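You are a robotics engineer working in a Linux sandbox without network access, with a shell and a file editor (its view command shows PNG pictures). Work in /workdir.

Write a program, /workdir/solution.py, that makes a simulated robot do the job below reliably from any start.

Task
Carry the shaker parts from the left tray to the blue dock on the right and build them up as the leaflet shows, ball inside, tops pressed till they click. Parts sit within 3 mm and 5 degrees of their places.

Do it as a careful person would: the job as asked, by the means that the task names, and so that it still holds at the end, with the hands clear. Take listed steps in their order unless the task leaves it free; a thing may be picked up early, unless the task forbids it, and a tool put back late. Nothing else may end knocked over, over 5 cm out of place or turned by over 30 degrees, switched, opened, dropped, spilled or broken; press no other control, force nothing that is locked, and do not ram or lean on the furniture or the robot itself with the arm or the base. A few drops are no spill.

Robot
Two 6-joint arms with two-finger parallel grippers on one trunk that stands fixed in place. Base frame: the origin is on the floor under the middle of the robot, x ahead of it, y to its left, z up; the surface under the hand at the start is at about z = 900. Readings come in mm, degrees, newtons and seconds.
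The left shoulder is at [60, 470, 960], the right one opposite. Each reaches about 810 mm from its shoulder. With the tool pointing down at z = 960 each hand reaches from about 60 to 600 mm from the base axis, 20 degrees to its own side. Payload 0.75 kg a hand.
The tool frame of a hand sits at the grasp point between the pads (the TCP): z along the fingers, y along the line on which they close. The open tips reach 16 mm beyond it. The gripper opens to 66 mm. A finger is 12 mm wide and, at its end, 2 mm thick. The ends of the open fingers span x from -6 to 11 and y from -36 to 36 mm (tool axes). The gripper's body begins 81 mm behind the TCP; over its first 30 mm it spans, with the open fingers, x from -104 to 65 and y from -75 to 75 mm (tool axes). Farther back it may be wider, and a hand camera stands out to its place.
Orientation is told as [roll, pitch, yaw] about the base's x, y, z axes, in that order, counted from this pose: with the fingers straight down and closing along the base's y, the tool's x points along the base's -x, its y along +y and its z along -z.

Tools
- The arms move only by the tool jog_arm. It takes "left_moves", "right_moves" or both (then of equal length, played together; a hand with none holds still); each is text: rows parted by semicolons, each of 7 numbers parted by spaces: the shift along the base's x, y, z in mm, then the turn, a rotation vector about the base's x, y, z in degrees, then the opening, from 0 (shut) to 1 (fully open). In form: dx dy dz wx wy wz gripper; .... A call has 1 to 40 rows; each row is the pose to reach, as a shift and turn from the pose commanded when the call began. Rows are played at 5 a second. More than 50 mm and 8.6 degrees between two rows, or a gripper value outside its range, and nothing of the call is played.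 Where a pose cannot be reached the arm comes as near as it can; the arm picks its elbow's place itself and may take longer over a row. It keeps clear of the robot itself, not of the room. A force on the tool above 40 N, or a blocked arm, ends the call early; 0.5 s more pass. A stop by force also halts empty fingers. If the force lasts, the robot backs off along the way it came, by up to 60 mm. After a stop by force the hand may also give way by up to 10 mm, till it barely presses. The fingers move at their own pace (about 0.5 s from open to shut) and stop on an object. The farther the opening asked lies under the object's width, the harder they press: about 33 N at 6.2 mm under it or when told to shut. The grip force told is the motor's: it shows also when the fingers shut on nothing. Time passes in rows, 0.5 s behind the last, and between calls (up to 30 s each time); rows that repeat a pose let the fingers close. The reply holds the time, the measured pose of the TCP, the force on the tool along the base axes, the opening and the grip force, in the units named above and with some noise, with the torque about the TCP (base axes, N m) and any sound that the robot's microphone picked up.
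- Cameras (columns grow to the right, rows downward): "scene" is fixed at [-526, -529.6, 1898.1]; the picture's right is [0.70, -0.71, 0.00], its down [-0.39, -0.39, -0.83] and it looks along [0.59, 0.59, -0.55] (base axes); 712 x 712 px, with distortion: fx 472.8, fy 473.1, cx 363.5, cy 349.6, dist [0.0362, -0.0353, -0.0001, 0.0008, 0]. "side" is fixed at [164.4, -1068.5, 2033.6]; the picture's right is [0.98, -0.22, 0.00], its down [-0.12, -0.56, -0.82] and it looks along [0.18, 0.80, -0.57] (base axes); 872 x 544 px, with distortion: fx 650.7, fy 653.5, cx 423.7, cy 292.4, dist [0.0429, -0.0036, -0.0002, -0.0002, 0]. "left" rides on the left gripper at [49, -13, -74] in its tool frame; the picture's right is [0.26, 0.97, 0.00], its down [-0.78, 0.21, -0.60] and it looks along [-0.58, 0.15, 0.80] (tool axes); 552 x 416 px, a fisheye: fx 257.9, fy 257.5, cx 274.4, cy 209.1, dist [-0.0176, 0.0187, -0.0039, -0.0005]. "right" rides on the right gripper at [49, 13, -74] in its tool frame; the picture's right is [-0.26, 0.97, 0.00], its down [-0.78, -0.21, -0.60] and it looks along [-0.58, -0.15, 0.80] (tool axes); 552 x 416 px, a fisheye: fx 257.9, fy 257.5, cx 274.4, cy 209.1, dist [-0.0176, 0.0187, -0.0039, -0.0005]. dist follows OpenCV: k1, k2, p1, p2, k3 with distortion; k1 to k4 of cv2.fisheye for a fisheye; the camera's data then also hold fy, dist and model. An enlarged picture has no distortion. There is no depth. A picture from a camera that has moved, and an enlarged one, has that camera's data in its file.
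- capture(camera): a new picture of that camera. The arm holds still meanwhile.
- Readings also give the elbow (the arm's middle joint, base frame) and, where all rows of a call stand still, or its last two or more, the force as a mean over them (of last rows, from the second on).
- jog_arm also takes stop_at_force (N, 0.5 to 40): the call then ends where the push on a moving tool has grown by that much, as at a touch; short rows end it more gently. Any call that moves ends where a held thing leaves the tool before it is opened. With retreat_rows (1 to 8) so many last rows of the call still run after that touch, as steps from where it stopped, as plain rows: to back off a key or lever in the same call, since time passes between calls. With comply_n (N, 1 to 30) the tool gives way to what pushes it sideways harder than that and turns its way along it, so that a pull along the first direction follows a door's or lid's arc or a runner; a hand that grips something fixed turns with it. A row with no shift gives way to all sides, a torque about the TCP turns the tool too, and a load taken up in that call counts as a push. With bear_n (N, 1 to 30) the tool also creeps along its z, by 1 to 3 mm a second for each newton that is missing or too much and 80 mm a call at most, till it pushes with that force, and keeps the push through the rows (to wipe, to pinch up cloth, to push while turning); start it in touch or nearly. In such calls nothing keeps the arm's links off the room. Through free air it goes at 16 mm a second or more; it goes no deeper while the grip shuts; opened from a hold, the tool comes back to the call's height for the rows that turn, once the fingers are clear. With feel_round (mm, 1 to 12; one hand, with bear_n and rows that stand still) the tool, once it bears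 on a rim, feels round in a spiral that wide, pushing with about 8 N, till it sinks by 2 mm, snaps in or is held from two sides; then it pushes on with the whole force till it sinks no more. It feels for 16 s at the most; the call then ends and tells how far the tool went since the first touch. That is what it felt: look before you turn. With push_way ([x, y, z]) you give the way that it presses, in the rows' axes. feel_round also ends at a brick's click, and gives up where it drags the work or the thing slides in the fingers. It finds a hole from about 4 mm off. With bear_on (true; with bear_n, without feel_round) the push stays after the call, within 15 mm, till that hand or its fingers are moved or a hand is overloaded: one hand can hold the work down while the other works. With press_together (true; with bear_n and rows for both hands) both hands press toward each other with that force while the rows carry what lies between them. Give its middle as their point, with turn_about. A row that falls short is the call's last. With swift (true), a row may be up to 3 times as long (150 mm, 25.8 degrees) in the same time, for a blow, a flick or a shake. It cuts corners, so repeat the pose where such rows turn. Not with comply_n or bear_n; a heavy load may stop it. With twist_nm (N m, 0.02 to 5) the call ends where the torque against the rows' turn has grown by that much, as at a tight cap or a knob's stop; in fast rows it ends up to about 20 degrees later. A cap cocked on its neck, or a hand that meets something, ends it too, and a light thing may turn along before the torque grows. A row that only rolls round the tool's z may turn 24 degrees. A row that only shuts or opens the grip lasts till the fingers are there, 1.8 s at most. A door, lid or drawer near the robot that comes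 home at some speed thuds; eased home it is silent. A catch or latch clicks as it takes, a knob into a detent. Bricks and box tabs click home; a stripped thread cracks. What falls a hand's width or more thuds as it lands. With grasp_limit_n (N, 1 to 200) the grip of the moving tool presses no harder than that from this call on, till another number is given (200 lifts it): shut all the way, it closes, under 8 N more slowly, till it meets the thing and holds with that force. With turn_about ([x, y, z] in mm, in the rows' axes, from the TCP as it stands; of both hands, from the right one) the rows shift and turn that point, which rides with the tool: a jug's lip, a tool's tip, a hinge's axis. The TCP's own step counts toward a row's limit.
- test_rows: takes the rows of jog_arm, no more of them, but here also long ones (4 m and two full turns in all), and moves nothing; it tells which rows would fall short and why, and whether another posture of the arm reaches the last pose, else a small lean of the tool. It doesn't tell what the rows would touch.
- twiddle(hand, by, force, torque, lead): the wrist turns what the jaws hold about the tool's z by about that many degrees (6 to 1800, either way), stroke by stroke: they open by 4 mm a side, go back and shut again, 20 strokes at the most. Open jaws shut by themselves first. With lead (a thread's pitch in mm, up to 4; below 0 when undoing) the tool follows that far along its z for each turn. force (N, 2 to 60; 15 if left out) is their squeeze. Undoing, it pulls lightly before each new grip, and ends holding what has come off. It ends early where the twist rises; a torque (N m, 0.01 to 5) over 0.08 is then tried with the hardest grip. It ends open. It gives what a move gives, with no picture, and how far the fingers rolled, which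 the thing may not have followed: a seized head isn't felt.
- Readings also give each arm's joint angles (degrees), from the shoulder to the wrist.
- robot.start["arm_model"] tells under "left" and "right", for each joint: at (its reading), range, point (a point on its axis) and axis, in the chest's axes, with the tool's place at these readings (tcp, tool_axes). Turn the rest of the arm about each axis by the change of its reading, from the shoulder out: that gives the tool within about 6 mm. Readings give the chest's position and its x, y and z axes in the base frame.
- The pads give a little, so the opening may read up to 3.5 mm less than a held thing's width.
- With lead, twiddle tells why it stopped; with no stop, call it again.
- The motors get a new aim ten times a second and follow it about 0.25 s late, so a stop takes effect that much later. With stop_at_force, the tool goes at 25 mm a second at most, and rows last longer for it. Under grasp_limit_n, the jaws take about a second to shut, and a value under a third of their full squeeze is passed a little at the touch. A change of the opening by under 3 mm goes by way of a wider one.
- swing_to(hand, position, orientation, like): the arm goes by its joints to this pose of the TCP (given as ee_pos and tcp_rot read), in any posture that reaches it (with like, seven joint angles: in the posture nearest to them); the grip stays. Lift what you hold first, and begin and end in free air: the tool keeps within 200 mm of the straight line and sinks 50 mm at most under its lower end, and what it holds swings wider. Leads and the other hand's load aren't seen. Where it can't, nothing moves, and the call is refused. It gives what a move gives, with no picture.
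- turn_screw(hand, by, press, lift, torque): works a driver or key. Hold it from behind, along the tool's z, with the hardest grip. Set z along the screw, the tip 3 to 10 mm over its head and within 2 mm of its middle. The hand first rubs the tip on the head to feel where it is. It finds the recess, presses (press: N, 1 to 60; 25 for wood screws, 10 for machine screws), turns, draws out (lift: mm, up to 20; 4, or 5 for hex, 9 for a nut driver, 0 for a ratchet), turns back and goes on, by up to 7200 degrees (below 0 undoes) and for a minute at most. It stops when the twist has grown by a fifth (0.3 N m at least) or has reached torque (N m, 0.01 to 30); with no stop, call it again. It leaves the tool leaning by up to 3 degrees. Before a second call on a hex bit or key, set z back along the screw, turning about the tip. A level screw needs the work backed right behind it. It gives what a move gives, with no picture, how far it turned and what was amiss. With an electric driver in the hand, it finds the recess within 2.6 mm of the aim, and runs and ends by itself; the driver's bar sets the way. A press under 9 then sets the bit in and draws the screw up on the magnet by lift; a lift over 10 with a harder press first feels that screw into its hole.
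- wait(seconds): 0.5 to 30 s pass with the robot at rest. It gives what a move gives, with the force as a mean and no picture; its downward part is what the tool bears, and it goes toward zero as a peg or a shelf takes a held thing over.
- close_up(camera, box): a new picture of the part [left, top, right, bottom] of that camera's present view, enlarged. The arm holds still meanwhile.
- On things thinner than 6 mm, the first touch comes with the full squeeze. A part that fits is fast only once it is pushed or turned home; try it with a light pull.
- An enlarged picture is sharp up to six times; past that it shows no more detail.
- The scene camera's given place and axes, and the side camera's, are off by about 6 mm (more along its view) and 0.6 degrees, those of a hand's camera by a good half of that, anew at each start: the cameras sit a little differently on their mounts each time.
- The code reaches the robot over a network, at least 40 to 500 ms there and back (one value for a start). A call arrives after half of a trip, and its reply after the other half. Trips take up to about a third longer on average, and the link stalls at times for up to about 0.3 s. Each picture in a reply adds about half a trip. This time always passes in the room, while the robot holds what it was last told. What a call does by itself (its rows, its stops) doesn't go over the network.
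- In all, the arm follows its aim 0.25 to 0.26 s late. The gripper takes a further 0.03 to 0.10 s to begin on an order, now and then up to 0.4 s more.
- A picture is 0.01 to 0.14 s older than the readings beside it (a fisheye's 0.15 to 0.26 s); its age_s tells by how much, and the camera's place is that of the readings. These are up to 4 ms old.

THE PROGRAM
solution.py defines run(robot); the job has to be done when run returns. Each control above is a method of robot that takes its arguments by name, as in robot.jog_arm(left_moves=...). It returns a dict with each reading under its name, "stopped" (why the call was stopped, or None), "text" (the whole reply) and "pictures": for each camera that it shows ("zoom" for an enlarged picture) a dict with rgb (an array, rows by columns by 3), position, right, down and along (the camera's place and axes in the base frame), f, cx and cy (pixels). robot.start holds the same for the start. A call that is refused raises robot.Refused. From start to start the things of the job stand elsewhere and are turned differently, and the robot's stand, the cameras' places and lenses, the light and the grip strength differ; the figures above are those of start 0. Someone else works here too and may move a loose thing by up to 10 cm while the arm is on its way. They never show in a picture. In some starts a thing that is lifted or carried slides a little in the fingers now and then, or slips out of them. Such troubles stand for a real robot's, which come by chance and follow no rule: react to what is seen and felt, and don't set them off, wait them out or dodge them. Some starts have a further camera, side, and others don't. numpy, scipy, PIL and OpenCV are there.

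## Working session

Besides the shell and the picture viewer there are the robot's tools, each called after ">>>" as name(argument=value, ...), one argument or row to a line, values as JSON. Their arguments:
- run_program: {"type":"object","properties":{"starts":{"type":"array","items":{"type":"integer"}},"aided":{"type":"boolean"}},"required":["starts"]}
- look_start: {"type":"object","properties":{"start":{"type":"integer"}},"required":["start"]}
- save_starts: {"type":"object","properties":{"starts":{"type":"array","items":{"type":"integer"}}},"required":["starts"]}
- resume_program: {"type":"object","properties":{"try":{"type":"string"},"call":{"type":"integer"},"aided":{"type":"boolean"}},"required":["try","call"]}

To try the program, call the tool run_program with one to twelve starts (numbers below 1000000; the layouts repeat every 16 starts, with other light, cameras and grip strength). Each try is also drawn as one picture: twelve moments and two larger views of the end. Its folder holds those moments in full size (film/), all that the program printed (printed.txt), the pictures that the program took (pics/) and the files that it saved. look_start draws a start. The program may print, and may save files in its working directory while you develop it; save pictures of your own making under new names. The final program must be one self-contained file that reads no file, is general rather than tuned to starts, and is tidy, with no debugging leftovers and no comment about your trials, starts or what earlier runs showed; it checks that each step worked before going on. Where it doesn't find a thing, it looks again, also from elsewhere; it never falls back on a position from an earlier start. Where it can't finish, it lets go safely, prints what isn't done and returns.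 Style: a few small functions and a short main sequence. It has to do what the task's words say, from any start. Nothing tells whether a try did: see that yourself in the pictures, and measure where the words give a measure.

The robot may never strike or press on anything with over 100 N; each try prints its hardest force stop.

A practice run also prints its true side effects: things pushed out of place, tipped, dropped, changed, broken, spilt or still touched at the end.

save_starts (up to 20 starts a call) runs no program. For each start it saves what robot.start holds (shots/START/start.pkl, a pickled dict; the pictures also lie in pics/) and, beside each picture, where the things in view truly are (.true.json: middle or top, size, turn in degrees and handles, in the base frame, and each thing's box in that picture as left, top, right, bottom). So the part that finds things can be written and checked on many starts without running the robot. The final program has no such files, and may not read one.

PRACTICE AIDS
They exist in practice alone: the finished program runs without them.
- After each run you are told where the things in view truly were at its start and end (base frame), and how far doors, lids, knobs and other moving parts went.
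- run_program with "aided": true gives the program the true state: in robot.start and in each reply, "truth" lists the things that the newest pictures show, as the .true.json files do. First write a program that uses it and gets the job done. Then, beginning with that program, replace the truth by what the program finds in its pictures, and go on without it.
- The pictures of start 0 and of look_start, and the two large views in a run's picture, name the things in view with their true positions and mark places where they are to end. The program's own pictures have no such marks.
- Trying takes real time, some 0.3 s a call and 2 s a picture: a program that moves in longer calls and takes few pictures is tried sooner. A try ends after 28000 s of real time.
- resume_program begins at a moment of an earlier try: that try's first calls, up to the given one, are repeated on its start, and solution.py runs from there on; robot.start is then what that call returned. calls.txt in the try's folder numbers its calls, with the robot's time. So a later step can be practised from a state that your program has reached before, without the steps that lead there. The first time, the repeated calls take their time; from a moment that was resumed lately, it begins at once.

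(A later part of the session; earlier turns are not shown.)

```bash
cd /workdir && cat src/a_geometry.py src/b_shapes.py src/c_vision.py
```

```text
"""Build the cocktail shaker in its dock.

Both arms first calibrate themselves on the tray and the dock with their hand cameras. Each part is
then found by its outline, set down between the arms by the left hand, and built in by the right.
Lengths are in mm, angles in degrees, poses are 4 x 4 matrices in the base frame.
"""
from contextlib import suppress
from dataclasses import dataclass
from functools import cached_property

import cv2
import numpy as np
from numpy.linalg import inv, norm
from scipy.optimize import least_squares
from scipy.spatial.transform import Rotation

COUNTER = 900.0
FULL_OPEN = 66.0
UP = np.array([0.0, 0.0, 1.0])


class Trouble(Exception):
    """A step did not work."""


class Lost(Trouble):
    """Trying again would not help."""


# ---------------------------------------------------------------- poses

def frame(shift=(0, 0, 0), turn=(0, 0, 0)):
    """The pose (or poses) with this shift and this rotation vector."""
    shift, turn = np.broadcast_arrays(np.asarray(shift, float), np.radians(turn))
    pose = np.tile(np.eye(4), shift.shape[:-1] + (1, 1))
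    pose[..., :3, :3] = Rotation.from_rotvec(turn.copy()).as_matrix()
    pose[..., :3, 3] = shift
    return pose


def gap(pose, origin):
    """Shift and rotation vector, along the base axes, that lead from origin to pose."""
    turn = Rotation.from_matrix(pose[..., :3, :3] @ np.swapaxes(origin[..., :3, :3], -1, -2))
    return np.concatenate([place(pose) - place(origin), turn.as_rotvec(degrees=True)], -1)


def moved(pose, step):
    """The pose after a shift and a turn about its own origin, both along the base axes."""
    step = np.asarray(step, float)
    return frame(place(pose) + step[..., :3], step[..., 3:]) @ frame(-place(pose)) @ pose


def between(start, end, count):
    return moved(start, np.outer(np.linspace(0, 1, count), gap(end, start)))


def place(pose):
    return pose[..., :3, 3]


def raised(pose, height):
    return frame(np.multiply.outer(height, UP)) @ pose


def spun(angle):
    return frame(turn=np.multiply.outer(angle, UP))


def apply(pose, points):
    return points @ np.swapaxes(pose[..., :3, :3], -1, -2) + pose[..., None, :3, 3]


def unit(vectors):
    return vectors / (norm(vectors, axis=-1, keepdims=True) + 1e-12)


def bearing(vector):
    return np.degrees(np.arctan2(vector[..., 1], vector[..., 0]))


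def lean(pose):
    """Angle between the pose's z axis and the vertical."""
    return np.degrees(np.arccos(np.clip(pose[..., 2, 2], -1, 1)))


def attitude(heading, tilt):
    """A tool that points down, leaning toward the heading by tilt, its jaws closing level."""
    return spun(heading) @ frame(turn=np.multiply.outer(180 - np.asarray(tilt), [0, 1, 0]))


def grid(*axes):
    return np.stack(np.meshgrid(*axes, indexing="ij"), -1).reshape(-1, len(axes)).astype(float)


# ---------------------------------------------------------------- shapes

SPINS = spun(range(0, 360, 10))


def circle(radius, height, count):
    """Points and tangents of a level circle."""
    angle = np.arange(count) * 2 * np.pi / count
    out = np.c_[np.cos(angle), np.sin(angle), 0 * angle]
    return radius * out + height * UP, np.cross(UP, out)


def segment(start, end, count):
    """Points and tangents of a straight edge, short of its corners."""
    points = start + np.outer(np.linspace(0.08, 0.92, count), end - start)
    return points, np.tile(unit(end - start), (count, 1))


def joined(curves):
    return [np.concatenate(column) for column in zip(*curves)]


class Lathe:
    """A round body: its profile as (radius, height) from the foot up, and its sharp rings."""

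    def __init__(self, name, profile, rings=(), least_match=0.6):
        self.name, self.least_match = name, least_match
        self.radii, self.heights = np.array(profile, float).T
        self.radius, self.height = self.radii.max(), self.heights[-1]
        self.rings = [circle(r, z, 48) for r, z in rings]
        self.middle, self.size = frame(UP * self.height / 2), np.hypot(self.radius, self.height / 2)
        self.points = joined(circle(r, z, 12) for r, z in profile)[0]
        self.lying = min(range(60, 130), key=lambda angle: self.centre(self.stance(angle))[2])
        self.tipping = np.degrees(np.arctan2(self.radii[0], self.height / 2))

    def centre(self, pose):
        return place(pose @ self.middle)

    def stance(self, angle):
        """The pose in which the body leans by that angle on the ground, its middle over the origin."""
        pose = frame(turn=(0, angle, 0)) @ inv(self.middle)
        return raised(pose, -apply(pose, self.points)[:, 2].min())

    def rests(self):
        """The ways in which it can come to rest after a fall."""
        lying = spun(range(0, 360, 8)) @ self.stance(self.lying)
        return np.array([self.stance(0), self.stance(180), *lying])

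    def leavings(self):
        """The ways in which a hand can leave it: standing, about to right itself, or lying."""
        angles = [self.lying, -self.lying, *np.linspace(-0.5, 0.5, 5) * self.tipping]
        return np.concatenate([SPINS @ self.stance(angle) for angle in angles])

    def radius_at(self, z):
        return np.interp(z, self.heights, self.radii)

    def distance(self, points):
        z = points[..., 2]
        beside = norm(points[..., :2], axis=-1) - self.radius_at(z)
        return np.maximum(beside, abs(z - self.height / 2) - self.height / 2)

    def hides(self, points, eye, margin=-0.3):
        """Which of the points the body hides from the eye."""
        ways = unit(eye - points)
        nearest = ((place(self.middle) - points) * ways).sum(1, keepdims=True)
        steps = np.maximum(nearest + np.linspace(-self.size, self.size, 40), 5)
        return (self.distance(points[:, None] + steps[..., None] * ways[:, None]) < margin).any(1)

    def flanks(self, eye):
        """The lines along which the eye's rays graze the body."""
        z = np.linspace(0.02, 0.98, 25) * self.height
        r, slope = self.radius_at(z), (self.radius_at(z + 0.1) - self.radius_at(z - 0.1)) / 0.2
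        cosine = (r + slope * (eye[2] - z)) / (norm(eye[:2]) + 1e-6)
        z, r, slope, cosine = (column[abs(cosine) < 1] for column in (z, r, slope, cosine))
        for side in (-1, 1):
            angle = np.arctan2(eye[1], eye[0]) + side * np.arccos(cosine)
            out = np.c_[np.cos(angle), np.sin(angle), 0 * angle]
            yield r[:, None] * out + z[:, None] * UP, unit(slope[:, None] * out + UP)

    def outline(self, eye):
        """Points and tangents of the edges that show from the eye, all in the body's frame."""
        points, tangents = joined([*self.rings, *self.flanks(eye)])
        stretch = np.cumsum(norm(np.cross(tangents, unit(eye - points)), axis=1))
        spaced = np.diff(stretch // 0.6, prepend=-1) > 0    # a foreshortened edge gets fewer points
        shown = spaced & ~self.hides(points, eye)
        return points[shown], tangents[shown]


class Ball(Lathe):
    def __init__(self, radius):
        angle = np.linspace(0, np.pi, 13)
        super().__init__("ball", radius * np.c_[np.sin(angle), 1 - np.cos(angle)])

    def rests(self):
        return SPINS[:1]

    def leavings(self):
        return SPINS

    def outline(self, eye):
        centre = UP * self.radius
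        depth = self.radius ** 2 / norm(eye - centre)
        points, tangents = circle(np.sqrt(self.radius ** 2 - depth ** 2), depth, 72)
        facing = aimed(centre, eye)
        return apply(facing, points), tangents @ facing[:3, :3].T


class Slab:
    """A dark rectangular plate with rounded edges, and the seats that stand on it."""

    def __init__(self, name, size, rounding, seats=()):
        self.name, self.rounding = name, rounding
        self.half, self.height = np.array(size[:2]) / 2, size[2]
        self.radius = norm(self.half)
        self.seats = {seat: frame((0, y, self.height)) for seat, y in seats}
        self.rings = [(apply(pose, points), tangents)
                      for seat, pose in self.seats.items() for points, tangents in seat.rings]

    def beyond(self, points):
        """How far outside the plate's border the points lie."""
        return (abs(points[..., :2]) - self.half).max(-1)

    def far_sides(self, eye):
        for out in np.array([[1, 0, 0], [0, 1, 0], [-1, 0, 0], [0, -1, 0]]):
            reach, along = abs(out[:2]) @ self.half, np.cross(UP, out) * [*self.half, 0]
            if eye @ out < reach:
                core = (reach - self.rounding) * out + (self.height - self.rounding) * UP
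                edge = core + self.rounding * unit(np.cross(along, eye - core))
                yield segment(edge - along, edge + along, 40)

    def outline(self, eye):
        return joined([*self.far_sides(eye), *self.rings])


class Fingertips:
    """The edges of the open fingers, as the hand's own camera sees them."""

    EDGES = np.array([[(-1.1, 0.25, 16), (-15.25, 4.05, -24)], [(-1.1, 0.25, 16), (8.4, 0.25, 16)],
                      [(8.4, 2.35, 16), (14.6, 14.75, -14)]]) + [0, FULL_OPEN / 2, 0]

    def outline(self, _):
        return joined(segment(*edge * [1, side, 1], 16) for edge in self.EDGES for side in (-1, 1))


def aimed(eye, target):
    """A pose at the eye whose z axis points at the target."""
    way = unit(target - eye)
    return frame(eye) @ attitude(bearing(way), np.degrees(np.arccos(-way[2])))


TIN = Lathe("tin", [(22.5, 0), (28.6, 105.6)], [(21.7, 0.6), (28.1, 105.6)], least_match=0.56)
MOUTH = Lathe("tin's mouth", [(22.5, 0), (28.6, 105.6)], [(27.7, 105.6), (28.5, 105.6)], least_match=0.5)
BALL = Ball(16)
STRAINER = Lathe("strainer", [(31.5, 0), (31.5, 14), (14.3, 37.3), (14, 49.5), (13.2, 51.5)],
                 [(31.5, 0), (31.5, 14), (14.4, 37.3), (13.2, 51.5)], least_match=0.5)
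CAP = Lathe("cap", [(17, 0), (17, 20.7), (15.4, 23.1)], [(14.3, 0), (16.9, 0), (15.4, 23.1)])
JIGGER = Lathe("jigger", [(20, 0), (20, 4), (9.5, 38), (9.5, 42.5), (16, 62.7), (16, 71.3)],
               [(19.9, 0), (16, 71.3), (13.5, 71.3)])
CUP = Lathe("cup", [(24, 0), (33, 88)], [(24, 0), (33, 88)], least_match=0.44)
SHAKER_SEAT = Lathe("shaker seat", [(32, 0), (32, 24)], [(27, 24), (32, 24)])
JIGGER_SEAT = Lathe("jigger seat", [(26, 0), (26, 9)], [(22.25, 9), (26, 9)])
DOCK = Slab("dock", (100, 170, 16), 2.0, [(SHAKER_SEAT, 32), (JIGGER_SEAT, -45)])
TRAY = Slab("tray", (190, 270, 12), 1.0)
TRAY_FLOOR = 4.0
FINGERTIPS = Fingertips()
# The leaflet's steps: each part, what it goes onto, and how far above the foot of that.
STEPS = {TIN: (SHAKER_SEAT, 0), BALL: (TIN, 4), STRAINER: (TIN, 97.5), CAP: (STRAINER, 37.5),
         JIGGER: (JIGGER_SEAT, 0)}


# ---------------------------------------------------------------- seeing

FAINT = 0.06    # slope of an edge that barely shows


def pixels(picture, rays):
    """Where rays, given in the camera's axes, fall in a picture."""
    off_axis = norm(rays[..., :2], axis=-1, keepdims=True) + 1e-9
    angle = np.arctan2(off_axis, rays[..., 2:])
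    if picture.get("model") == "fisheye":
        spread = angle * np.polyval([*picture["dist"][::-1], 1], angle ** 2)
    else:
        spread = np.tan(np.minimum(angle, 1.5))
    focal = [picture["f"], picture.get("fy", picture["f"])]
    return rays[..., :2] / off_axis * spread * focal + [picture["cx"], picture["cy"]]


def camera_pose(picture):
    axes = np.array([picture["right"], picture["down"], picture["along"]]).T
    return frame(picture["position"], Rotation.from_matrix(axes).as_rotvec(degrees=True))


def sample(image, at, border=cv2.BORDER_REPLICATE):
    return cv2.remap(image, np.float32(at), None, cv2.INTER_LINEAR, borderMode=border)


class View:
    """A hand camera's picture, redrawn as by a pinhole camera that looks straight at a target."""

    SIZE = 440

    def __init__(self, picture, camera, target, radius, fingers):
        self.camera, self.pose = camera, aimed(place(camera), target)
        self.scale = 2 * radius / self.SIZE
        self.focal = norm(target - place(camera)) / self.scale
        self.eye, self.to_view = place(camera), inv(self.pose)
        steps = (np.arange(self.SIZE) - self.SIZE / 2) / self.focal
        rays = np.dstack([*np.meshgrid(steps, steps), np.ones((self.SIZE, self.SIZE))])
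        source = pixels(picture, rays @ (inv(camera) @ self.pose)[:3, :3].T)
        self.rgb = sample(np.float32(picture["rgb"]), source)
        self.tone = np.sqrt(cv2.GaussianBlur(self.rgb, (0, 0), 0.8) + 4)
        clear = sample(np.ones(picture["rgb"].shape[:2], np.uint8), source, cv2.BORDER_CONSTANT)
        for corners in fingers:
            cv2.fillConvexPoly(clear, cv2.convexHull(np.int32(self.project(corners))), 0)
        self.clear = cv2.erode(clear, np.ones((7, 7)), borderValue=0)

    def project(self, points, pose=np.eye(4)):
        seen = apply(self.to_view @ pose, points)
        return seen[..., :2] * (self.focal / np.maximum(seen[..., 2:], 5)) + self.SIZE / 2

    def cells(self, at):
        """Rows and columns of the pixels nearest to these picture positions."""
        index = np.clip(at + 0.5, 0, self.SIZE - 1).astype(int)
        return index[..., 1], index[..., 0]

    def trace(self, pose, points, tangents):
        """Picture positions and normals of a curve."""
        at = self.project(points, pose)
        along = self.project(points + 0.1 * tangents, pose) - at
        return at, unit(along[..., ::-1] * [-1, 1])

    def outline(self, shape, pose, others=()):
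        """The shape's visible edge points, with their positions and normals in the picture."""
        points, tangents = shape.outline(place(inv(pose) @ self.pose))
        at, normals = self.trace(pose, points, tangents)
        points = apply(pose, points)
        shown = self.clear[self.cells(at)] > 0
        for other, where in others:
            shown &= ~other.hides(apply(inv(where), points), place(inv(where) @ self.pose), 1)
        return points[shown], at[shown], normals[shown]

    @cached_property
    def grain(self):
        """Per pixel a complex number: twice the angle of its edge's normal, and its clearness."""
        across, down = (cv2.Sobel(self.tone, -1, *order) / 8 for order in [(1, 0), (0, 1)])
        doubled = (across + 1j * down) ** 2
        return doubled.sum(2) / (abs(doubled).sum(2) + FAINT ** 2) * self.clear

    def alignment(self, at, normals):
        """From 1, where an edge with this normal passes, to -1, where one crosses it."""
        cosine = (self.grain[self.cells(at)] * (normals[..., 0] - 1j * normals[..., 1]) ** 2).real
        return cosine * cosine ** 2

    def likeness(self, shape, poses):
        """How well the outline runs along edges, in poses that all turn one side to the eye."""
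        points, tangents = shape.outline(place(inv(poses[0]) @ self.pose))
        likeness = np.ones(len(poses))
        for step in (11, 2):
            hopeful = likeness > 0.2
            curves = self.trace(poses[hopeful], points[::step], tangents[::step])
            likeness[hopeful] = self.alignment(*curves).mean(1)
        return likeness

    def search(self, shape, spots, stances):
        """The poses on these spots in which the shape seems to show, the likeliest first."""
        spots = spots[self.clear[self.cells(self.project(spots + UP * shape.radius))] > 0]
        poses = frame(spots) @ spun(bearing(spots - self.eye))
        bands = norm((spots - self.eye)[:, :2], axis=1) // 10
        likeness = np.zeros((len(spots), len(stances)))
        for band in np.unique(bands):
            for k, stance in enumerate(stances):
                likeness[bands == band, k] = self.likeness(shape, poses[bands == band] @ stance)
        while likeness.max(initial=0) > 0.35:
            best, k = np.unravel_index(likeness.argmax(), likeness.shape)
            yield poses[best] @ stances[k]
            close = norm(spots - spots[best], axis=1) < 1.5 * shape.radius
            likeness[np.ix_(close, abs(lean(stances) - lean(stances[k])) < 1)] = 0

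    def edges_near(self, at, normals, reach, darker=False):
        """Offset (pixels) and clearness (0 to 1) of the best edge along each normal."""
        step = max(0.5, reach / 25)
        offsets = np.arange(-int(reach / step) - 2, int(reach / step) + 3) * step
        line = at[:, None] + normals[:, None] * offsets[:, None]
        along = normals[:, None, ::-1] * [1, -1]
        profile = sum(sample(self.tone, line + k * along) for k in (-3, -1.5, 0, 1.5, 3)) / 5
        change = (profile[:, 2:] - profile[:, :-2]) / (2 * step)
        slope = np.maximum(change[..., 0], 0) if darker else norm(change, axis=2)
        before, here, after = slope[:, :-2], slope[:, 1:-1], slope[:, 2:]
        aligned = np.clip(2 * self.alignment(line[:, 2:-2], normals[:, None]), 0, 1)
        peaks = here * (here > before) * (here >= after) * aligned
        nearness = np.exp(-(offsets[2:-2] / reach) ** 2)
        best = np.arange(len(at)), (np.sqrt(peaks) * nearness).argmax(1)
        bend = np.minimum(before[best] - 2 * here[best] + after[best], -1e-9)
        fine = np.clip((before[best] - after[best]) / (2 * bend), -1, 1)
        clearness = aligned[best] * np.minimum(peaks[best] / (2 * FAINT), 1)
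        return offsets[2:-2][best[1]] + step * fine, clearness


@dataclass
class Sighting:
    view: View
    pose: np.ndarray
    match: float            # share of the visible outline that lies on edges
    certainty: np.ndarray   # inverse covariance of the shift and turn


def clearest(sightings, least=0.0):
    good = [sighting for sighting in sightings if sighting.match >= least]
    return max(good, key=lambda sighting: sighting.match, default=None)


def edge_equations(view, shape, pose, reach, others, darker):
    """How a small step of the pose moves each outline point, and how far off its edge lies (mm)."""
    points, at, normals = view.outline(shape, pose, others)
    if not len(points):
        return np.zeros((0, 6)), np.zeros(0), np.zeros(0)
    offsets, weights = view.edges_near(at, normals, max(reach / view.scale, 2), darker)
    nudged = apply(moved(pose, 0.01 * np.eye(6)) @ inv(pose), points)
    slopes = ((view.project(nudged) - at) * normals).sum(2).T / 0.01
    return slopes * view.scale, offsets * view.scale, weights


def fit(view, shape, guess, doubt, reaches, others=(), darker=False, start=np.zeros(6)):
    """Pull the shape's outline onto the edges; doubt tells how far off the guess may be."""
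    pose, prior = moved(guess, start), np.diag(np.array(doubt, float) ** -2)
    grain = max(0.15, 0.6 * view.scale)
    for reach in reaches:
        slopes, offsets, clearness = edge_equations(view, shape, pose, reach, others, darker)
        step, pull = np.zeros(6), prior @ gap(guess, pose)
        for width in np.geomspace(max(reach, grain), max(reach / 4, grain), 5):
            weights = clearness / (1 + ((offsets - slopes @ step) / width) ** 2) ** 2
            weighted = slopes.T * weights / (3 * width) ** 2
            certainty = weighted @ slopes + prior
            step = np.linalg.solve(certainty, weighted @ offsets + pull)
        pose = moved(pose, step)
    hits = clearness * (abs(offsets - slopes @ step) < 2 * grain)
    return Sighting(view, pose, hits.sum() / max(len(hits), 40), certainty)


def best_fit(view, shape, guess, doubt, others):
    """Fit from many starts, since shiny things show false edges beside the true ones."""
    starts = np.random.default_rng(0).uniform(-1, 1, (20, 6)) * np.linspace(0, 2, 20)[:, None] ** 0.5
    return clearest(fit(view, shape, guess, doubt, (doubt[0] + 1, 2.5, 1.5, 1, 0.6), others, start=start)
                    for start in starts * doubt)


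def orient_cap(sighting):
    """The cap has one outline either way round; its open end shows as a bright rim round a hollow."""
    view, pose = sighting.view, sighting.pose
    facing = unit(place(inv(pose @ CAP.middle) @ view.pose))[2]
    rings = np.array([circle(radius, CAP.height * (facing > 0), 48)[0] for radius in (15.7, 11.5)])
    rim, hollow = view.tone[view.cells(view.project(rings, pose))].sum(-1)
    if abs(facing) < 0.25:
        sighting.match = 0
    elif (np.median(rim / hollow) > 1.05) == (facing > 0):
        sighting.pose = pose @ CAP.stance(180)


def darkness(rgb):
    return np.clip(2 - 4 * rgb[..., 0] / np.percentile(rgb[..., 0], 85), 0, 1)


def blueness(rgb):
    return np.clip(8 * (rgb[..., 2] - rgb[..., 0]) / (rgb[..., 2] + 20), 0, 1)


def spot_slab(view, slab):
    """Rough pose of the plate: where the counter has a patch of its size and tint."""
    tint = blueness if slab is DOCK else darkness
    cell, span = 5.0, int(slab.radius / 5) + 5
    xs, ys = np.arange(0, 900, cell), view.eye[1] + np.arange(-600, 600, cell)
    at = view.project(grid(xs, ys, [COUNTER + slab.height])).reshape(len(xs), len(ys), 2)
    plan = np.float32((tint(view.rgb) - 0.5) * view.clear)[view.cells(at)]
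    steps = np.arange(-span, span + 1) * cell
    found = []
    for yaw in range(-90, 90, 5):
        local = apply(spun(-yaw), grid(steps, steps, [0]))
        beyond = slab.beyond(local).reshape(len(steps), -1)
        inside, border = beyond < -3, (beyond > 3) & (beyond < 22)
        score = cv2.filter2D(plan, -1, inside / inside.sum() - border / border.sum(),
                             borderType=cv2.BORDER_CONSTANT)
        i, j = np.unravel_index(score.argmax(), score.shape)
        found.append((score[i, j], xs[i], ys[j], yaw))
    score, x, y, yaw = max(found)
    return frame((x, y, COUNTER), yaw * UP) if score > 0.45 else None


def fit_slab(view, slab, guess, reach, tilt):
    """Fit the plate's border first, then all of it, whichever way round matches better."""
    border = Slab(slab.name, (*2 * slab.half, slab.height), slab.rounding)
    doubt = [2 * reach, 2 * reach, 4 * tilt, tilt, tilt, reach / 3]
    rough = fit(view, border, guess, doubt, np.geomspace(reach, 2, 6), darker=True).pose
    ways = [rough, rough @ spun(180)] if slab.rings else [rough]
    return clearest(fit(view, slab, way, doubt, (3, 2, 1.5, 1, 1)) for way in ways)


def sight_slab(view, slab, expected, tilt):
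    """Look for the plate both where it is expected and anywhere in the view."""
    guesses = [(expected, 6), (spot_slab(view, slab), 20)]
    return clearest((fit_slab(view, slab, guess, reach, tilt)
                     for guess, reach in guesses if guess is not None), 0.65)
```

```bash
cd /workdir && cat src/d_arm.py src/e_calibration.py src/f_scene.py
```

```text
# ---------------------------------------------------------------- arms

JOINTS = [0, 1, 3, 4, 5, 6]
DROOP = np.array([0, 0.9, 0.5, 0, 0.05, 0])                # mean lag of the joints behind their aim
STICKING = np.array([0.1, 0.7, 0.33, 0.12, 0.15, 0.1])     # what friction adds to it, either way
FIRM = 33.0    # the hardest push, in newtons
# Joint angles short of the limits, of a stretched elbow or wrist and of a shoulder leaning back.
WORKING = np.array([[-120, -42, 27, -100, 20, -165], [120, 65, 170, 100, 122, 165]])
# Sections of a finger: its extent in the tool's x, in y beyond half the opening, and its z.
FINGER = [((-1.5, 8.5), (0, 2.5), [16]), ((-19, 19), (5, 23), [-34]),
          ((-29, 28), (7, 27), [-48]), ((-29, 28), (7, 27), [-66])]
HAND = np.concatenate([grid((-22, 28), np.linspace(-75, 75, 7), [-80]),    # rail
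                       grid((45, 66), (-23, 0, 23), (-72, -95)),           # camera
                       grid((-104, -70), (-25, 25), (-88, -135)),          # bracket
                       grid((-35, 35), (-35, 35), (-140, -185, -230))])    # wrist


def finger_pieces(opening):
    """Corners of the convex pieces that make up the fingers."""
    sections = [grid(*section) + [0, opening / 2, 0] for section in FINGER]
    return np.array([np.concatenate(pair) * [1, side, 1]
                     for pair in zip(sections, sections[1:]) for side in (-1, 1)])


def hand_points(opening):
    pieces = finger_pieces(opening)
    blades = np.linspace(pieces[:2, :4], pieces[:2, 4:], 5)
    return np.concatenate([blades.reshape(-1, 3), *pieces[4:], HAND])


class Chain:
    """The arm's nominal kinematics."""

    def __init__(self, model, chest):
        self.zero, self.axes = np.array(model["at"])[JOINTS], unit(np.array(model["axis"])[JOINTS])
        self.points = np.array(model["point"])[JOINTS] + chest
        turn = Rotation.from_matrix(np.array(model["tool_axes"]).T).as_rotvec(degrees=True)
        self.tool = frame(np.add(model["tcp"], chest), turn)
        self.twists = np.zeros((6, 4, 4))
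        self.twists[:, :3, :3] = np.cross(np.eye(3), self.axes[:, None])
        self.twists[:, :3, 3] = np.cross(self.points, self.axes)

    def links(self, joints):
        angles = np.radians(joints - self.zero)[..., None, None]
        turns = (np.eye(4) + np.sin(angles) * self.twists
                 + (1 - np.cos(angles)) * (self.twists @ self.twists))
        for k in range(1, 6):
            turns[..., k, :, :] = turns[..., k - 1, :, :] @ turns[..., k, :, :]
        return turns

    def forward(self, joints):
        return self.links(joints)[..., 5, :, :] @ self.tool

    def jacobian(self, joints):
        links = self.links(joints)
        axes = (links[..., :3, :3] @ self.axes[..., None])[..., 0]
        points = apply(links, self.points[:, None])[..., 0, :]
        levers = place(links[..., 5:, :, :] @ self.tool) - points
        return np.swapaxes(np.concatenate([np.radians(np.cross(axes, levers)), axes], -1), -1, -2)

    def inverse(self, pose, joints, low=-180, high=180):
        """The joint angles, sought from the given ones, that come nearest to the pose (or poses)."""
        for _ in range(14):
            slopes, miss = self.jacobian(joints), gap(pose, self.forward(joints))[..., None]
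            free = np.where((slopes * miss).sum(-2) > 0, joints < high, joints > low)
            slopes = slopes * free[..., None, :]
            across = np.swapaxes(slopes, -1, -2)
            step = np.linalg.solve(across @ slopes + 1e-3 * np.eye(6), across @ miss)[..., 0]
            step /= np.maximum(abs(step).max(-1, keepdims=True) / 25, 1)
            joints = np.clip(joints + step, low, high)
            if abs(step).max() < 1e-3:
                break
        return joints

    def facing(self, pose):
        """A posture with the elbow up that is turned toward the pose."""
        way = bearing(place(pose) - self.points[0])
        swing = (way - bearing(self.points[4] - self.points[0])) * self.axes[0, 2]
        roll = (bearing(pose[..., :3, 1]) - way + 90) % 360 - 180
        roll = roll * -np.sign(self.axes[5] @ self.tool[:3, 2])
        return np.stack(np.broadcast_arrays(self.zero[0] + swing, 5, 85, 0, 70, roll), -1)


class Arm:
    """One arm with its camera. Its poses are true ones: the readings, set right by calibration."""

    def __init__(self, robot, side):
        self.robot, self.side, self.sign = robot, side, 1 if side == "left" else -1
        self.chain = Chain(robot.start["arm_model"][side], np.array(robot.start["chest position"]))
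        self.shoulder, self.clicked = self.chain.points[1], False
        self.read(robot.wait(seconds=0.5))
        self.lens = robot.capture(camera=side)["pictures"][side]
        self.told_mount = inv(self.chain.forward(self.joints)) @ camera_pose(self.lens)
        self.set_errors(np.zeros(18))
        self.aim, self.droop = self.joints - DROOP / 2, DROOP
        self.opening = FULL_OPEN
        self.load = self.hold = None    # the part in the hand, and its pose in the tool's frame

    def set_errors(self, errors):
        """Six joint offsets, then a shift and turn each for the camera's mount and the shoulder."""
        self.errors, self.offsets = errors, errors[:6]
        self.mount = moved(self.told_mount, errors[6:12])
        self.base = moved(frame(self.shoulder), errors[12:]) @ frame(-self.shoulder)

    def read(self, reply):
        turn = Rotation.from_euler("xyz", reply[f"{self.side}_tcp_rot"], degrees=True)
        told = frame(reply[f"{self.side}_ee_pos"], turn.as_rotvec(degrees=True)) @ attitude(0, 0)
        self.joints = self.chain.inverse(told, np.array(reply[f"{self.side}_joint angles"])[JOINTS])
        self.width, self.push = reply[f"{self.side}_width"], reply[f"{self.side}_ft_force"][2]
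        return self.listen(reply)

    def listen(self, reply):
        self.clicked |= any(sound in str(reply.get("heard")) for sound in ("snap", "click"))
        return reply

    def pose_at(self, joints):
        return self.base @ self.chain.forward(joints + self.offsets)

    @property
    def pose(self):
        return self.pose_at(self.joints)

    def joints_for(self, pose, near=None):
        pose, limits = inv(self.base) @ pose, WORKING + [[-2], [2]] + self.offsets
        start = self.chain.facing(pose) if near is None else near + self.offsets
        return self.chain.inverse(pose, start, *limits) - self.offsets

    def ease(self, pose):
        """Degrees that the joints have to spare at the pose; below zero it is out of reach."""
        joints = self.joints_for(pose)
        spare = np.minimum(joints - WORKING[0], WORKING[1] - joints).min(-1)
        return np.where(norm(gap(pose, self.pose_at(joints)), axis=-1) < 0.5, spare, -90)

    def play(self, aims, openings=None):
        """Command these joint angles, a row each."""
        steps = gap(self.chain.forward(np.array(aims)), self.chain.forward(self.aim))
        openings = np.broadcast_to(self.opening if openings is None else openings, len(steps))
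        rows = np.c_[steps, np.clip(openings / FULL_OPEN, 0, 1)]
        text = "; ".join(" ".join(f"{value:.3f}" for value in row) for row in rows)
        stopped = self.read(self.robot.jog_arm(**{f"{self.side}_moves": text}))["stopped"]
        self.aim, self.opening = aims[-1], openings[-1]
        if stopped or abs(self.aim - self.joints).max() > 20:
            self.aim = self.joints - DROOP
            raise Trouble(f"the {self.side} arm was stopped: {stopped or 'it fell short'}")

    def path(self, goal, pace):
        """Joint angles along the straight way, pace mm apart, or by the joints where that fails."""
        way = gap(goal, self.pose)
        count = int(max(norm(way[:3]) / pace, norm(way[3:]) / 6)) + 2
        poses = between(self.pose, goal, count)
        path = np.array([self.joints, *self.joints_for(poses[1:])])
        if abs(gap(poses, self.pose_at(path))).max() > 15 or abs(np.diff(path, axis=0)).max() > 30:
            return np.linspace(path[0], path[-1], int(abs(path[-1] - path[0]).sum() / 6) + count)
        return path

    def follow(self, path):
        """Go through these joint angles, aiming ahead of the joints' droop and friction."""
        steps = np.diff(path, axis=0)
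        lag = np.clip(self.joints - self.aim, self.droop - STICKING, self.droop + STICKING)
        aims = [self.aim]
        for joints, step in zip(path, [steps[0], *steps]):
            lag = np.where(abs(step) > 0.03, self.droop - np.sign(step) * STICKING, lag)
            stride = gap(self.pose_at(joints - lag), self.pose_at(aims[-1]))
            rows = int(max(norm(stride[:3]) / 42, norm(stride[3:]) / 7.5)) + 1
            aims.extend(np.linspace(aims[-1], joints - lag, rows + 1)[1:])
        aims.append(aims[-1])
        for first in range(1, len(aims), 40):
            self.play(aims[first:first + 40])
        lag = self.joints - self.aim
        if norm(gap(*self.pose_at(path[[0, -1]]))) < 40:
            self.droop = np.clip(self.droop, lag - STICKING, lag + STICKING)
        else:
            self.droop = (self.droop + DROOP) / 2

    def move(self, goal, pace=25.0):
        self.follow(self.path(goal, pace))

    def settle(self, goal, within=1.0):
        """Go to the pose and correct until the readings agree, or nearly so if the joints stick."""
        for leniency in np.linspace(1, 3, 14):
            if norm(gap(goal, self.pose) * [1, 1, 0.5, 0.7, 0.7, 0.3]) < leniency * within:
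                return
            self.move(goal, 12)

    def nudge(self, goal, down):
        """A small step down or up, steered back over the goal by the joints that stick least."""
        slopes, steering = self.chain.jacobian(self.joints + self.offsets), [0, 4]
        step = np.linalg.solve(slopes, [0, 0, -down, 0, 0, 0])
        aside = np.clip(gap(goal, self.pose)[:2], -2, 2)
        step[steering] += np.linalg.solve(slopes[:2, steering], aside / 2)
        self.play([self.aim + step])

    def centre(self, goal):
        """Steer out the last tenths of a millimetre."""
        for _ in range(10):
            if norm(gap(goal, self.pose)[:2]) < 0.3:
                return
            self.nudge(goal, 0)

    def land(self, goal, beyond=6):
        """Sink until the load rests on something, or the hand is so far beyond the goal."""
        heights = [gap(self.pose, goal)[2]]
        while heights[-1] > -beyond:
            self.nudge(goal, 1.5)
            heights.append(gap(self.pose, goal)[2])
            stalled = sum(height < heights[-1] + 1.2 for height in heights[:-1])
            signs_of_touch = sum([heights[-1] < 3, self.push > 9])
            if stalled >= (10, 3, 1)[signs_of_touch] or self.push > FIRM:
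                return

    def press(self, goal):
        """Press ever harder until something clicks."""
        for _ in range(30):
            if self.clicked or self.push > FIRM:
                return
            self.nudge(goal, 2)

    def relax(self, goal):
        """Take the push off without lifting."""
        level = self.pose[2, 3]
        for _ in range(30):
            if self.push < 4.5 or self.pose[2, 3] > level + 1.5:
                return
            self.nudge(goal, -1.5)

    def grip(self, opening, rows=1):
        """Move the fingers to this opening over so many rows."""
        openings = np.linspace(self.opening, opening, rows + 1)[1:]
        self.play([self.aim] * (rows + 1), [*openings, opening])

    def rest(self):
        for _ in range(6):
            before = self.pose
            self.read(self.robot.wait(seconds=0.5))
            if norm(gap(self.pose, before)) < 1:
                return

    def snap(self, target, radius, with_fingers=False):
        """An enlarged picture of what lies within radius of the target."""
        camera = self.pose @ self.mount
        ring = circle(radius, norm(target - place(camera)), 24)[0]
        at = pixels(self.lens, apply(inv(camera) @ aimed(place(camera), target), ring))
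        size = self.lens["rgb"].shape[1::-1]
        box = np.clip([at.min(0) - 1, at.max(0) + 2], 0, size).astype(int)
        if np.ptp(box, axis=0).min() < 16 or np.ptp(at, axis=0).max() > 0.7 * size[1]:
            picture = self.listen(self.robot.capture(camera=self.side))["pictures"][self.side]
        else:
            reply = self.robot.close_up(camera=self.side, box=box.ravel().tolist())
            picture = self.listen(reply)["pictures"]["zoom"]
        self.joints = self.chain.inverse(camera_pose(picture) @ inv(self.told_mount), self.joints)
        masked = [] if with_fingers else apply(self.pose, finger_pieces(self.width))
        return View(picture, self.pose @ self.mount, target, radius, masked)

    def viewpoint(self, target, swing, slant, distance, ahead=14):
        """The tool pose whose camera sees the target from that side, slant and distance."""
        turn = attitude(bearing(target - self.shoulder) + swing, np.subtract(slant, ahead))
        sight = unit(np.array([-np.tan(np.radians(ahead)), -self.mount[1, 3] / 150, 1]))
        return frame(target) @ turn @ frame(-place(self.mount) - np.multiply.outer(distance, sight))


# ---------------------------------------------------------------- calibration

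ARM_DOUBT = np.repeat([1.5, 0.8, 0.8, 3, 2.5, 2, 3, 0.4, 6, 0.4], [1] * 6 + [3] * 4)
VIEW_DOUBT = np.repeat([0.2, 0.05], 3)


class Calibration:
    """Finds both arms' errors, and where the plates lie, from sightings of plates and fingertips."""

    def __init__(self, arms):
        self.shots = {arm: [] for arm in arms}
        self.plates = {}

    def count(self, arm, mark):
        return sum(shot[0] is mark for shot in self.shots[arm])

    def note(self, arm, view, mark, sighting):
        weight = np.linalg.cholesky(inv(inv(sighting.certainty) + np.diag(VIEW_DOUBT ** 2))).T
        self.shots[arm].append((mark, arm.joints, view.camera, sighting.pose, weight))
        start = [arm.errors for arm in self.shots]
        start += [(*pose[:2, 3], bearing(pose[:3, 0])) for pose in self.plates.values()]
        self.assume(least_squares(self.misfit, np.concatenate(start), loss="soft_l1", f_scale=2).x)

    def assume(self, values):
        errors, spots = np.split(values, [len(self.shots) * len(ARM_DOUBT)])
        for arm, own in zip(self.shots, errors.reshape(-1, len(ARM_DOUBT))):
            arm.set_errors(own)
        for plate, (x, y, yaw) in zip(self.plates, spots.reshape(-1, 3)):
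            self.plates[plate] = frame((x, y, COUNTER), yaw * UP)

    def misfit(self, values):
        self.assume(values)
        misses = [arm.errors / ARM_DOUBT for arm in self.shots]
        for arm in filter(self.shots.get, self.shots):
            marks, joints, cameras, seen, weights = map(np.array, zip(*self.shots[arm]))
            tools = arm.pose_at(joints)
            poses = np.array([self.plates.get(mark, tool) for mark, tool in zip(marks, tools)])
            miss = gap(cameras @ inv(tools @ arm.mount) @ poses, seen)
            misses.append((weights @ miss[..., None]).ravel())
        return np.concatenate(misses)

    def add_plate(self, arm, view, plate):
        tilt = 2 if len(self.shots[arm]) > 3 else 6
        if sighting := sight_slab(view, plate, self.plates.get(plate), tilt):
            self.plates.setdefault(plate, sighting.pose)
            self.note(arm, view, plate, sighting)

    def add_fingertips(self, arm, view):
        rough = fit(view, FINGERTIPS, arm.pose, [4, 4, 4, 1, 1, 1], (8, 6, 4, 2)).pose
        sighting = fit(view, FINGERTIPS, rough, [9, 9, 9, 3, 3, 3], (2.5, 1.5, 1, 0.6))
        if sighting.match > 0.9:
            self.note(arm, view, FINGERTIPS, sighting)


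# ---------------------------------------------------------------- the counter and what is on it

# How far off a guessed pose may be.
STANDING = [4, 4, 1, 0.3, 0.3, 0.3]
SEATED = [2, 2, 1, 1, 1, 1]
HELD = [4, 4, 5, 5, 5, 5]
ASKEW = [6, 6, 5, 10, 10, 10]
NEARBY = frame(grid(range(-4, 5, 2), range(-4, 5, 2), [0]))
# Things that can look like a piece of another come last.
SHAPES = [SHAKER_SEAT, JIGGER_SEAT, TIN, STRAINER, JIGGER, CUP, CAP, BALL]
SIDES = [(0, 30), (45, 25), (-45, 35)]    # swing and slant of the looks at one place


class Scene:
    """Where things were last seen."""

    def __init__(self, left, right):
        self.arms = self.left, self.right = left, right
        self.plates, self.poses, self.cups, self.built = {}, {}, [], []
        self.fallen = None    # the part that need not be upright any more
        self.tried = []       # tool poses used in the present step; a new attempt prefers others

    def put_plate(self, plate, pose):
        if plate is DOCK:
            for part in self.built:
                self.poses[part] = pose @ inv(self.plates[DOCK]) @ self.poses[part]
        self.poses.update({seat: pose @ spot for seat, spot in plate.seats.items()})
        self.plates[plate] = pose

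    def put(self, shape, pose):
        """Enter a thing in place of whatever was taken to stand there; a cup displaces no part."""
        def apart(other, where):
            least = max(28, 0.85 * (other.radii[0] + shape.radii[0]))
            return norm((other.centre(where) - shape.centre(pose))[:2]) > least

        self.cups = [where for where in self.cups if apart(CUP, where)]
        if shape is not CUP:
            self.poses = {other: where for other, where in self.poses.items()
                          if apart(other, where) or other not in self.loose()} | {shape: pose}
        elif all(apart(*thing) for thing in self.poses.items()):
            self.cups.append(pose)

    def upset(self, part):
        self.fallen = None if part is BALL else part

    def loose(self):
        return [shape for shape in SHAPES if shape not in [*DOCK.seats, *self.built]]

    def things(self):
        return [*self.poses.items(), *((CUP, pose) for pose in self.cups)]

    def goal(self, part):
        base, height = STEPS[part]
        return self.poses[base] @ frame(UP * height)

    def lane(self, ahead, y):
        """A point on the counter, so far ahead of the line through tray and dock."""
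        dock, tray = place(self.plates[DOCK]), place(self.plates[TRAY])
        return np.array([np.interp(y, (dock[1], tray[1]), (dock[0], tray[0])) + ahead, y, COUNTER])

    def beyond(self, plate, points):
        return plate.beyond(apply(inv(self.plates[plate]), points))

    def on_ground(self, points):
        level = (COUNTER + TRAY_FLOOR * (self.beyond(TRAY, points) < 0)
                 + DOCK.height * (self.beyond(DOCK, points) < 0))
        return np.c_[points[:, :2], level]

    def spot(self, part):
        """The point of the ground under the part's middle."""
        return self.on_ground(part.centre(self.poses[part])[None])[0]

    def room(self, points, but_at=None):
        """Least distance of each set of points from all that stands on the counter."""
        z = points[..., 2] - COUNTER
        distances = [shape.distance(apply(inv(pose), points)) for shape, pose in self.things()
                     if but_at is None or norm((shape.centre(pose) - but_at)[:2]) > 15]
        if self.plates:
            distances += [np.maximum(abs(self.beyond(TRAY, points) + 2) - 2, z - TRAY.height),
                          np.maximum(self.beyond(DOCK, points), z - DOCK.height)]
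        return np.min([z + 10, *distances], axis=(0, -1))

    def explains(self, view, shape, guess, fallen):
        """Whether a known thing accounts for what looks like the shape in this pose."""
        axis, rank = apply(guess, np.outer(np.linspace(0, shape.height, 9), UP)), SHAPES.index
        return any(norm(shape.centre(pose - guess)) < 8 if other is shape
                   else other.hides(apply(inv(pose), axis), place(inv(pose) @ view.pose)).mean() > 0.4
                   and (other not in self.loose() or view.likeness(other, NEARBY @ pose).max() > 0.25)
                   for other, pose in self.things() if fallen or rank(other) <= rank(shape))


def travel(scene, arm, goal):
    """Go to the pose, rising over whatever is in the way. A load is carried no higher than need be."""
    path, points = arm.path(goal, 25), hand_points(arm.width)
    route, lifts = arm.pose_at(path), np.zeros(len(path))
    if arm.load:
        points = np.concatenate([points, apply(arm.hold, arm.load.points)])
        heights = route[:, 2, 3] - route[[0, -1], 2, 3].min()
        route, lifts[[0, -1]] = raised(route, -heights), heights[[0, -1]]
    for lift in range(0, 300, 10):
        lifts = np.maximum(lifts, (lift + 10) * (scene.room(apply(raised(route, lift), points)) < 30))
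    steps = np.arange(len(path))
    route = raised(route, (lifts - 25 * np.maximum(abs(steps - steps[:, None]) - 1, 0)).max(1))
    if route[0, 2, 3] > arm.pose[2, 3] + 5:
        arm.move(route[0])
    arm.follow(arm.joints_for(route, path))
    if route[-1, 2, 3] > goal[2, 3] + 5:
        arm.move(goal)


def park(scene, arm):
    home = frame((250, 430 * arm.sign, COUNTER + 300)) @ attitude(-10 * arm.sign, 5)
    if norm(gap(home, arm.pose)) > 40:
        if arm.pose[2, 3] < COUNTER + 170:
            arm.move(raised(arm.pose, COUNTER + 200 - arm.pose[2, 3]))
        travel(scene, arm, home)


def make_way(scene, arm):
    park(scene, scene.left if arm is scene.right else scene.right)


def approach(scene, arm, target, swing, slant, distance):
    """Go to where the camera sees the target about so."""
    changes = grid([0, -15, 15, -30, 30], range(-20, 41, 5), range(-80, 201, 40))
    poses = arm.viewpoint(target, *(changes + [swing, slant, distance]).T)
    cost = (norm(changes / [20, 10, 60], axis=1) + 10 * np.maximum(-arm.ease(poses), 0)
            + 100 * np.maximum(COUNTER + 170 - poses[:, 2, 3], 0)
            + 100 * np.maximum(35 - scene.room(apply(poses, hand_points(FULL_OPEN))), 0))
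    make_way(scene, arm)
    travel(scene, arm, poses[cost.argmin()])
    if arm.opening < FULL_OPEN:
        arm.grip(FULL_OPEN)
    arm.rest()


def look(scene, arm, target, radius, swing=0, slant=30, distance=360):
    approach(scene, arm, target, swing, slant, distance)
    return arm.snap(target, radius)


def sightings(scene, arm, shape, *guesses):
    """Fit the shape in an enlarged picture, from each of the guesses, given as (pose, doubt)."""
    centre = shape.centre(guesses[0][0])
    view = arm.snap(centre, shape.size + 12)
    others = [(other, pose) for other, pose in scene.things()
              if other is not shape and other.distance(apply(inv(pose), centre))[0] > 0]
    if arm.load not in (None, shape):
        others.append((arm.load, arm.pose @ arm.hold))
    return [best_fit(view, shape, pose, doubt, others) for pose, doubt in guesses]


def sight(scene, arm, shape, *guesses):
    """The best sighting; the first guess stands unless another matches clearly better."""
    first, *others = sightings(scene, arm, shape, *guesses)
    return clearest(others, first.match + 0.06) or first


def measure(scene, arm, shape, *guesses):
    """The pose of a thing that has to be near the guess."""
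    arm.rest()
    sighting = sight(scene, arm, shape, *guesses)
    if sighting.match < 0.85 * shape.least_match:
        raise Trouble(f"the {shape.name} does not show where it was expected")
    return sighting.pose


def notice(scene, arm, view, shape, spots, fallen=False):
    """Take a closer look at whatever resembles the shape in the view."""
    for guess in view.search(shape, spots, shape.rests() if fallen else SPINS[:1]):
        guesses = [(guess, STANDING)] + fallen * [(guess, ASKEW), (guess @ shape.stance(180), ASKEW)]
        glance = clearest(fit(view, shape, *each, (4, 2.5, 1.5)) for each in guesses)
        if glance.match > shape.least_match - 0.1 and not scene.explains(view, shape, guess, fallen):
            sighting = sight(scene, arm, shape, *guesses)
            if shape is CAP and scene.fallen is CAP:
                orient_cap(sighting)
            if sighting.match > shape.least_match + 0.08 * fallen:
                scene.put(shape, sighting.pose)
        if shape in scene.poses and norm(shape.centre(scene.poses[shape] - guess)) < shape.size:
            return


def scan(scene, target, side=SIDES[0]):
    """Look at the counter round the target and take note of what is there."""
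    arm = scene.left if target[1] > 0 else scene.right
    view = look(scene, arm, target + 20 * UP, 170, *side)
    steps = np.arange(-170, 171, 2.5)
    spots = scene.on_ground(target + grid(steps, steps, [0]))
    for shape in scene.loose():
        notice(scene, arm, view, shape, spots)
    if scene.fallen and scene.fallen not in scene.poses:
        notice(scene, arm, view, scene.fallen, spots, fallen=True)


def scan_for(scene, part, target, side):
    """Whether a fresh look at the target shows the part."""
    scene.poses.pop(part, None)
    scan(scene, target, side)
    return part in scene.poses


def confirmed(scene, part, first_side):
    """Whether another look shows the part in the same pose."""
    pose, spot = scene.poses[part], scene.spot(part)
    for side in sorted(SIDES, key=lambda side: side == first_side):
        if scan_for(scene, part, spot, side):
            if norm(place(scene.poses[part] - pose)) < 8:
                return True
            pose, spot = scene.poses[part], scene.spot(part)
    return False


def find(scene, part):
    """Look for the part where it was last seen, then all over the counter, till two looks agree."""
    tray, dock = place(scene.plates[TRAY]), place(scene.plates[DOCK])
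    centre = scene.spot(part) if part in scene.poses else tray
    nearby = [(centre, side) for side in SIDES if part in scene.poses]
    tiles = sorted((scene.lane(ahead, y) for ahead in (-50, 110)
                    for y in np.arange(tray[1] + 240, dock[1] - 200, -160)),
                   key=lambda tile: norm(tile - centre))
    for sweep in SIDES:
        for target, side in nearby + [(tile, sweep) for tile in tiles]:
            if scan_for(scene, part, target, side) and confirmed(scene, part, side):
                return
        scene.upset(part)
    raise Lost(f"the {part.name} is nowhere to be seen")


def find_plate(scene, arm, plate):
    for y, swing in [(300, 0), (150, 20), (450, -20)]:
        view = look(scene, arm, np.array([400, y * arm.sign, COUNTER]), 450, swing, 25, 420)
        if (pose := spot_slab(view, plate)) is not None:
            return pose
    raise Trouble(f"the {arm.side} hand sees no {plate.name}")


def calibrate(scene):
    """Each arm looks at its own plate from all round, then at the other one's."""
    left, right = scene.left, scene.right
    calibration = Calibration([left, right])
    around = [(0, 5), (110, 5), (55, 35), (0, 25), (-110, 5), (-55, 35), (0, 40), (0, -5)]
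    for arm, plate in [(right, DOCK), (left, TRAY), (left, DOCK), (right, TRAY)]:
        own = plate not in calibration.plates
        pose = find_plate(scene, arm, plate) if own else calibration.plates[plate]
        angles = around if own else [(0, 55), (-25 * arm.sign, 55), (15 * arm.sign, 45)]
        distance = 1.3 * plate.radius + 140 if own else 520
        for swing, slant in angles:
            view = look(scene, arm, place(pose), plate.radius + 45, swing, slant, distance)
            if not calibration.count(arm, FINGERTIPS):
                calibration.add_fingertips(arm, arm.snap(place(arm.pose), 55, with_fingers=True))
            calibration.add_plate(arm, view, plate)
            pose = calibration.plates.get(plate, pose)
        if calibration.count(arm, plate) < 0.6 * len(angles):
            raise Trouble(f"the {arm.side} arm could not be calibrated")
    for plate, pose in calibration.plates.items():
        scene.put_plate(plate, pose)
```

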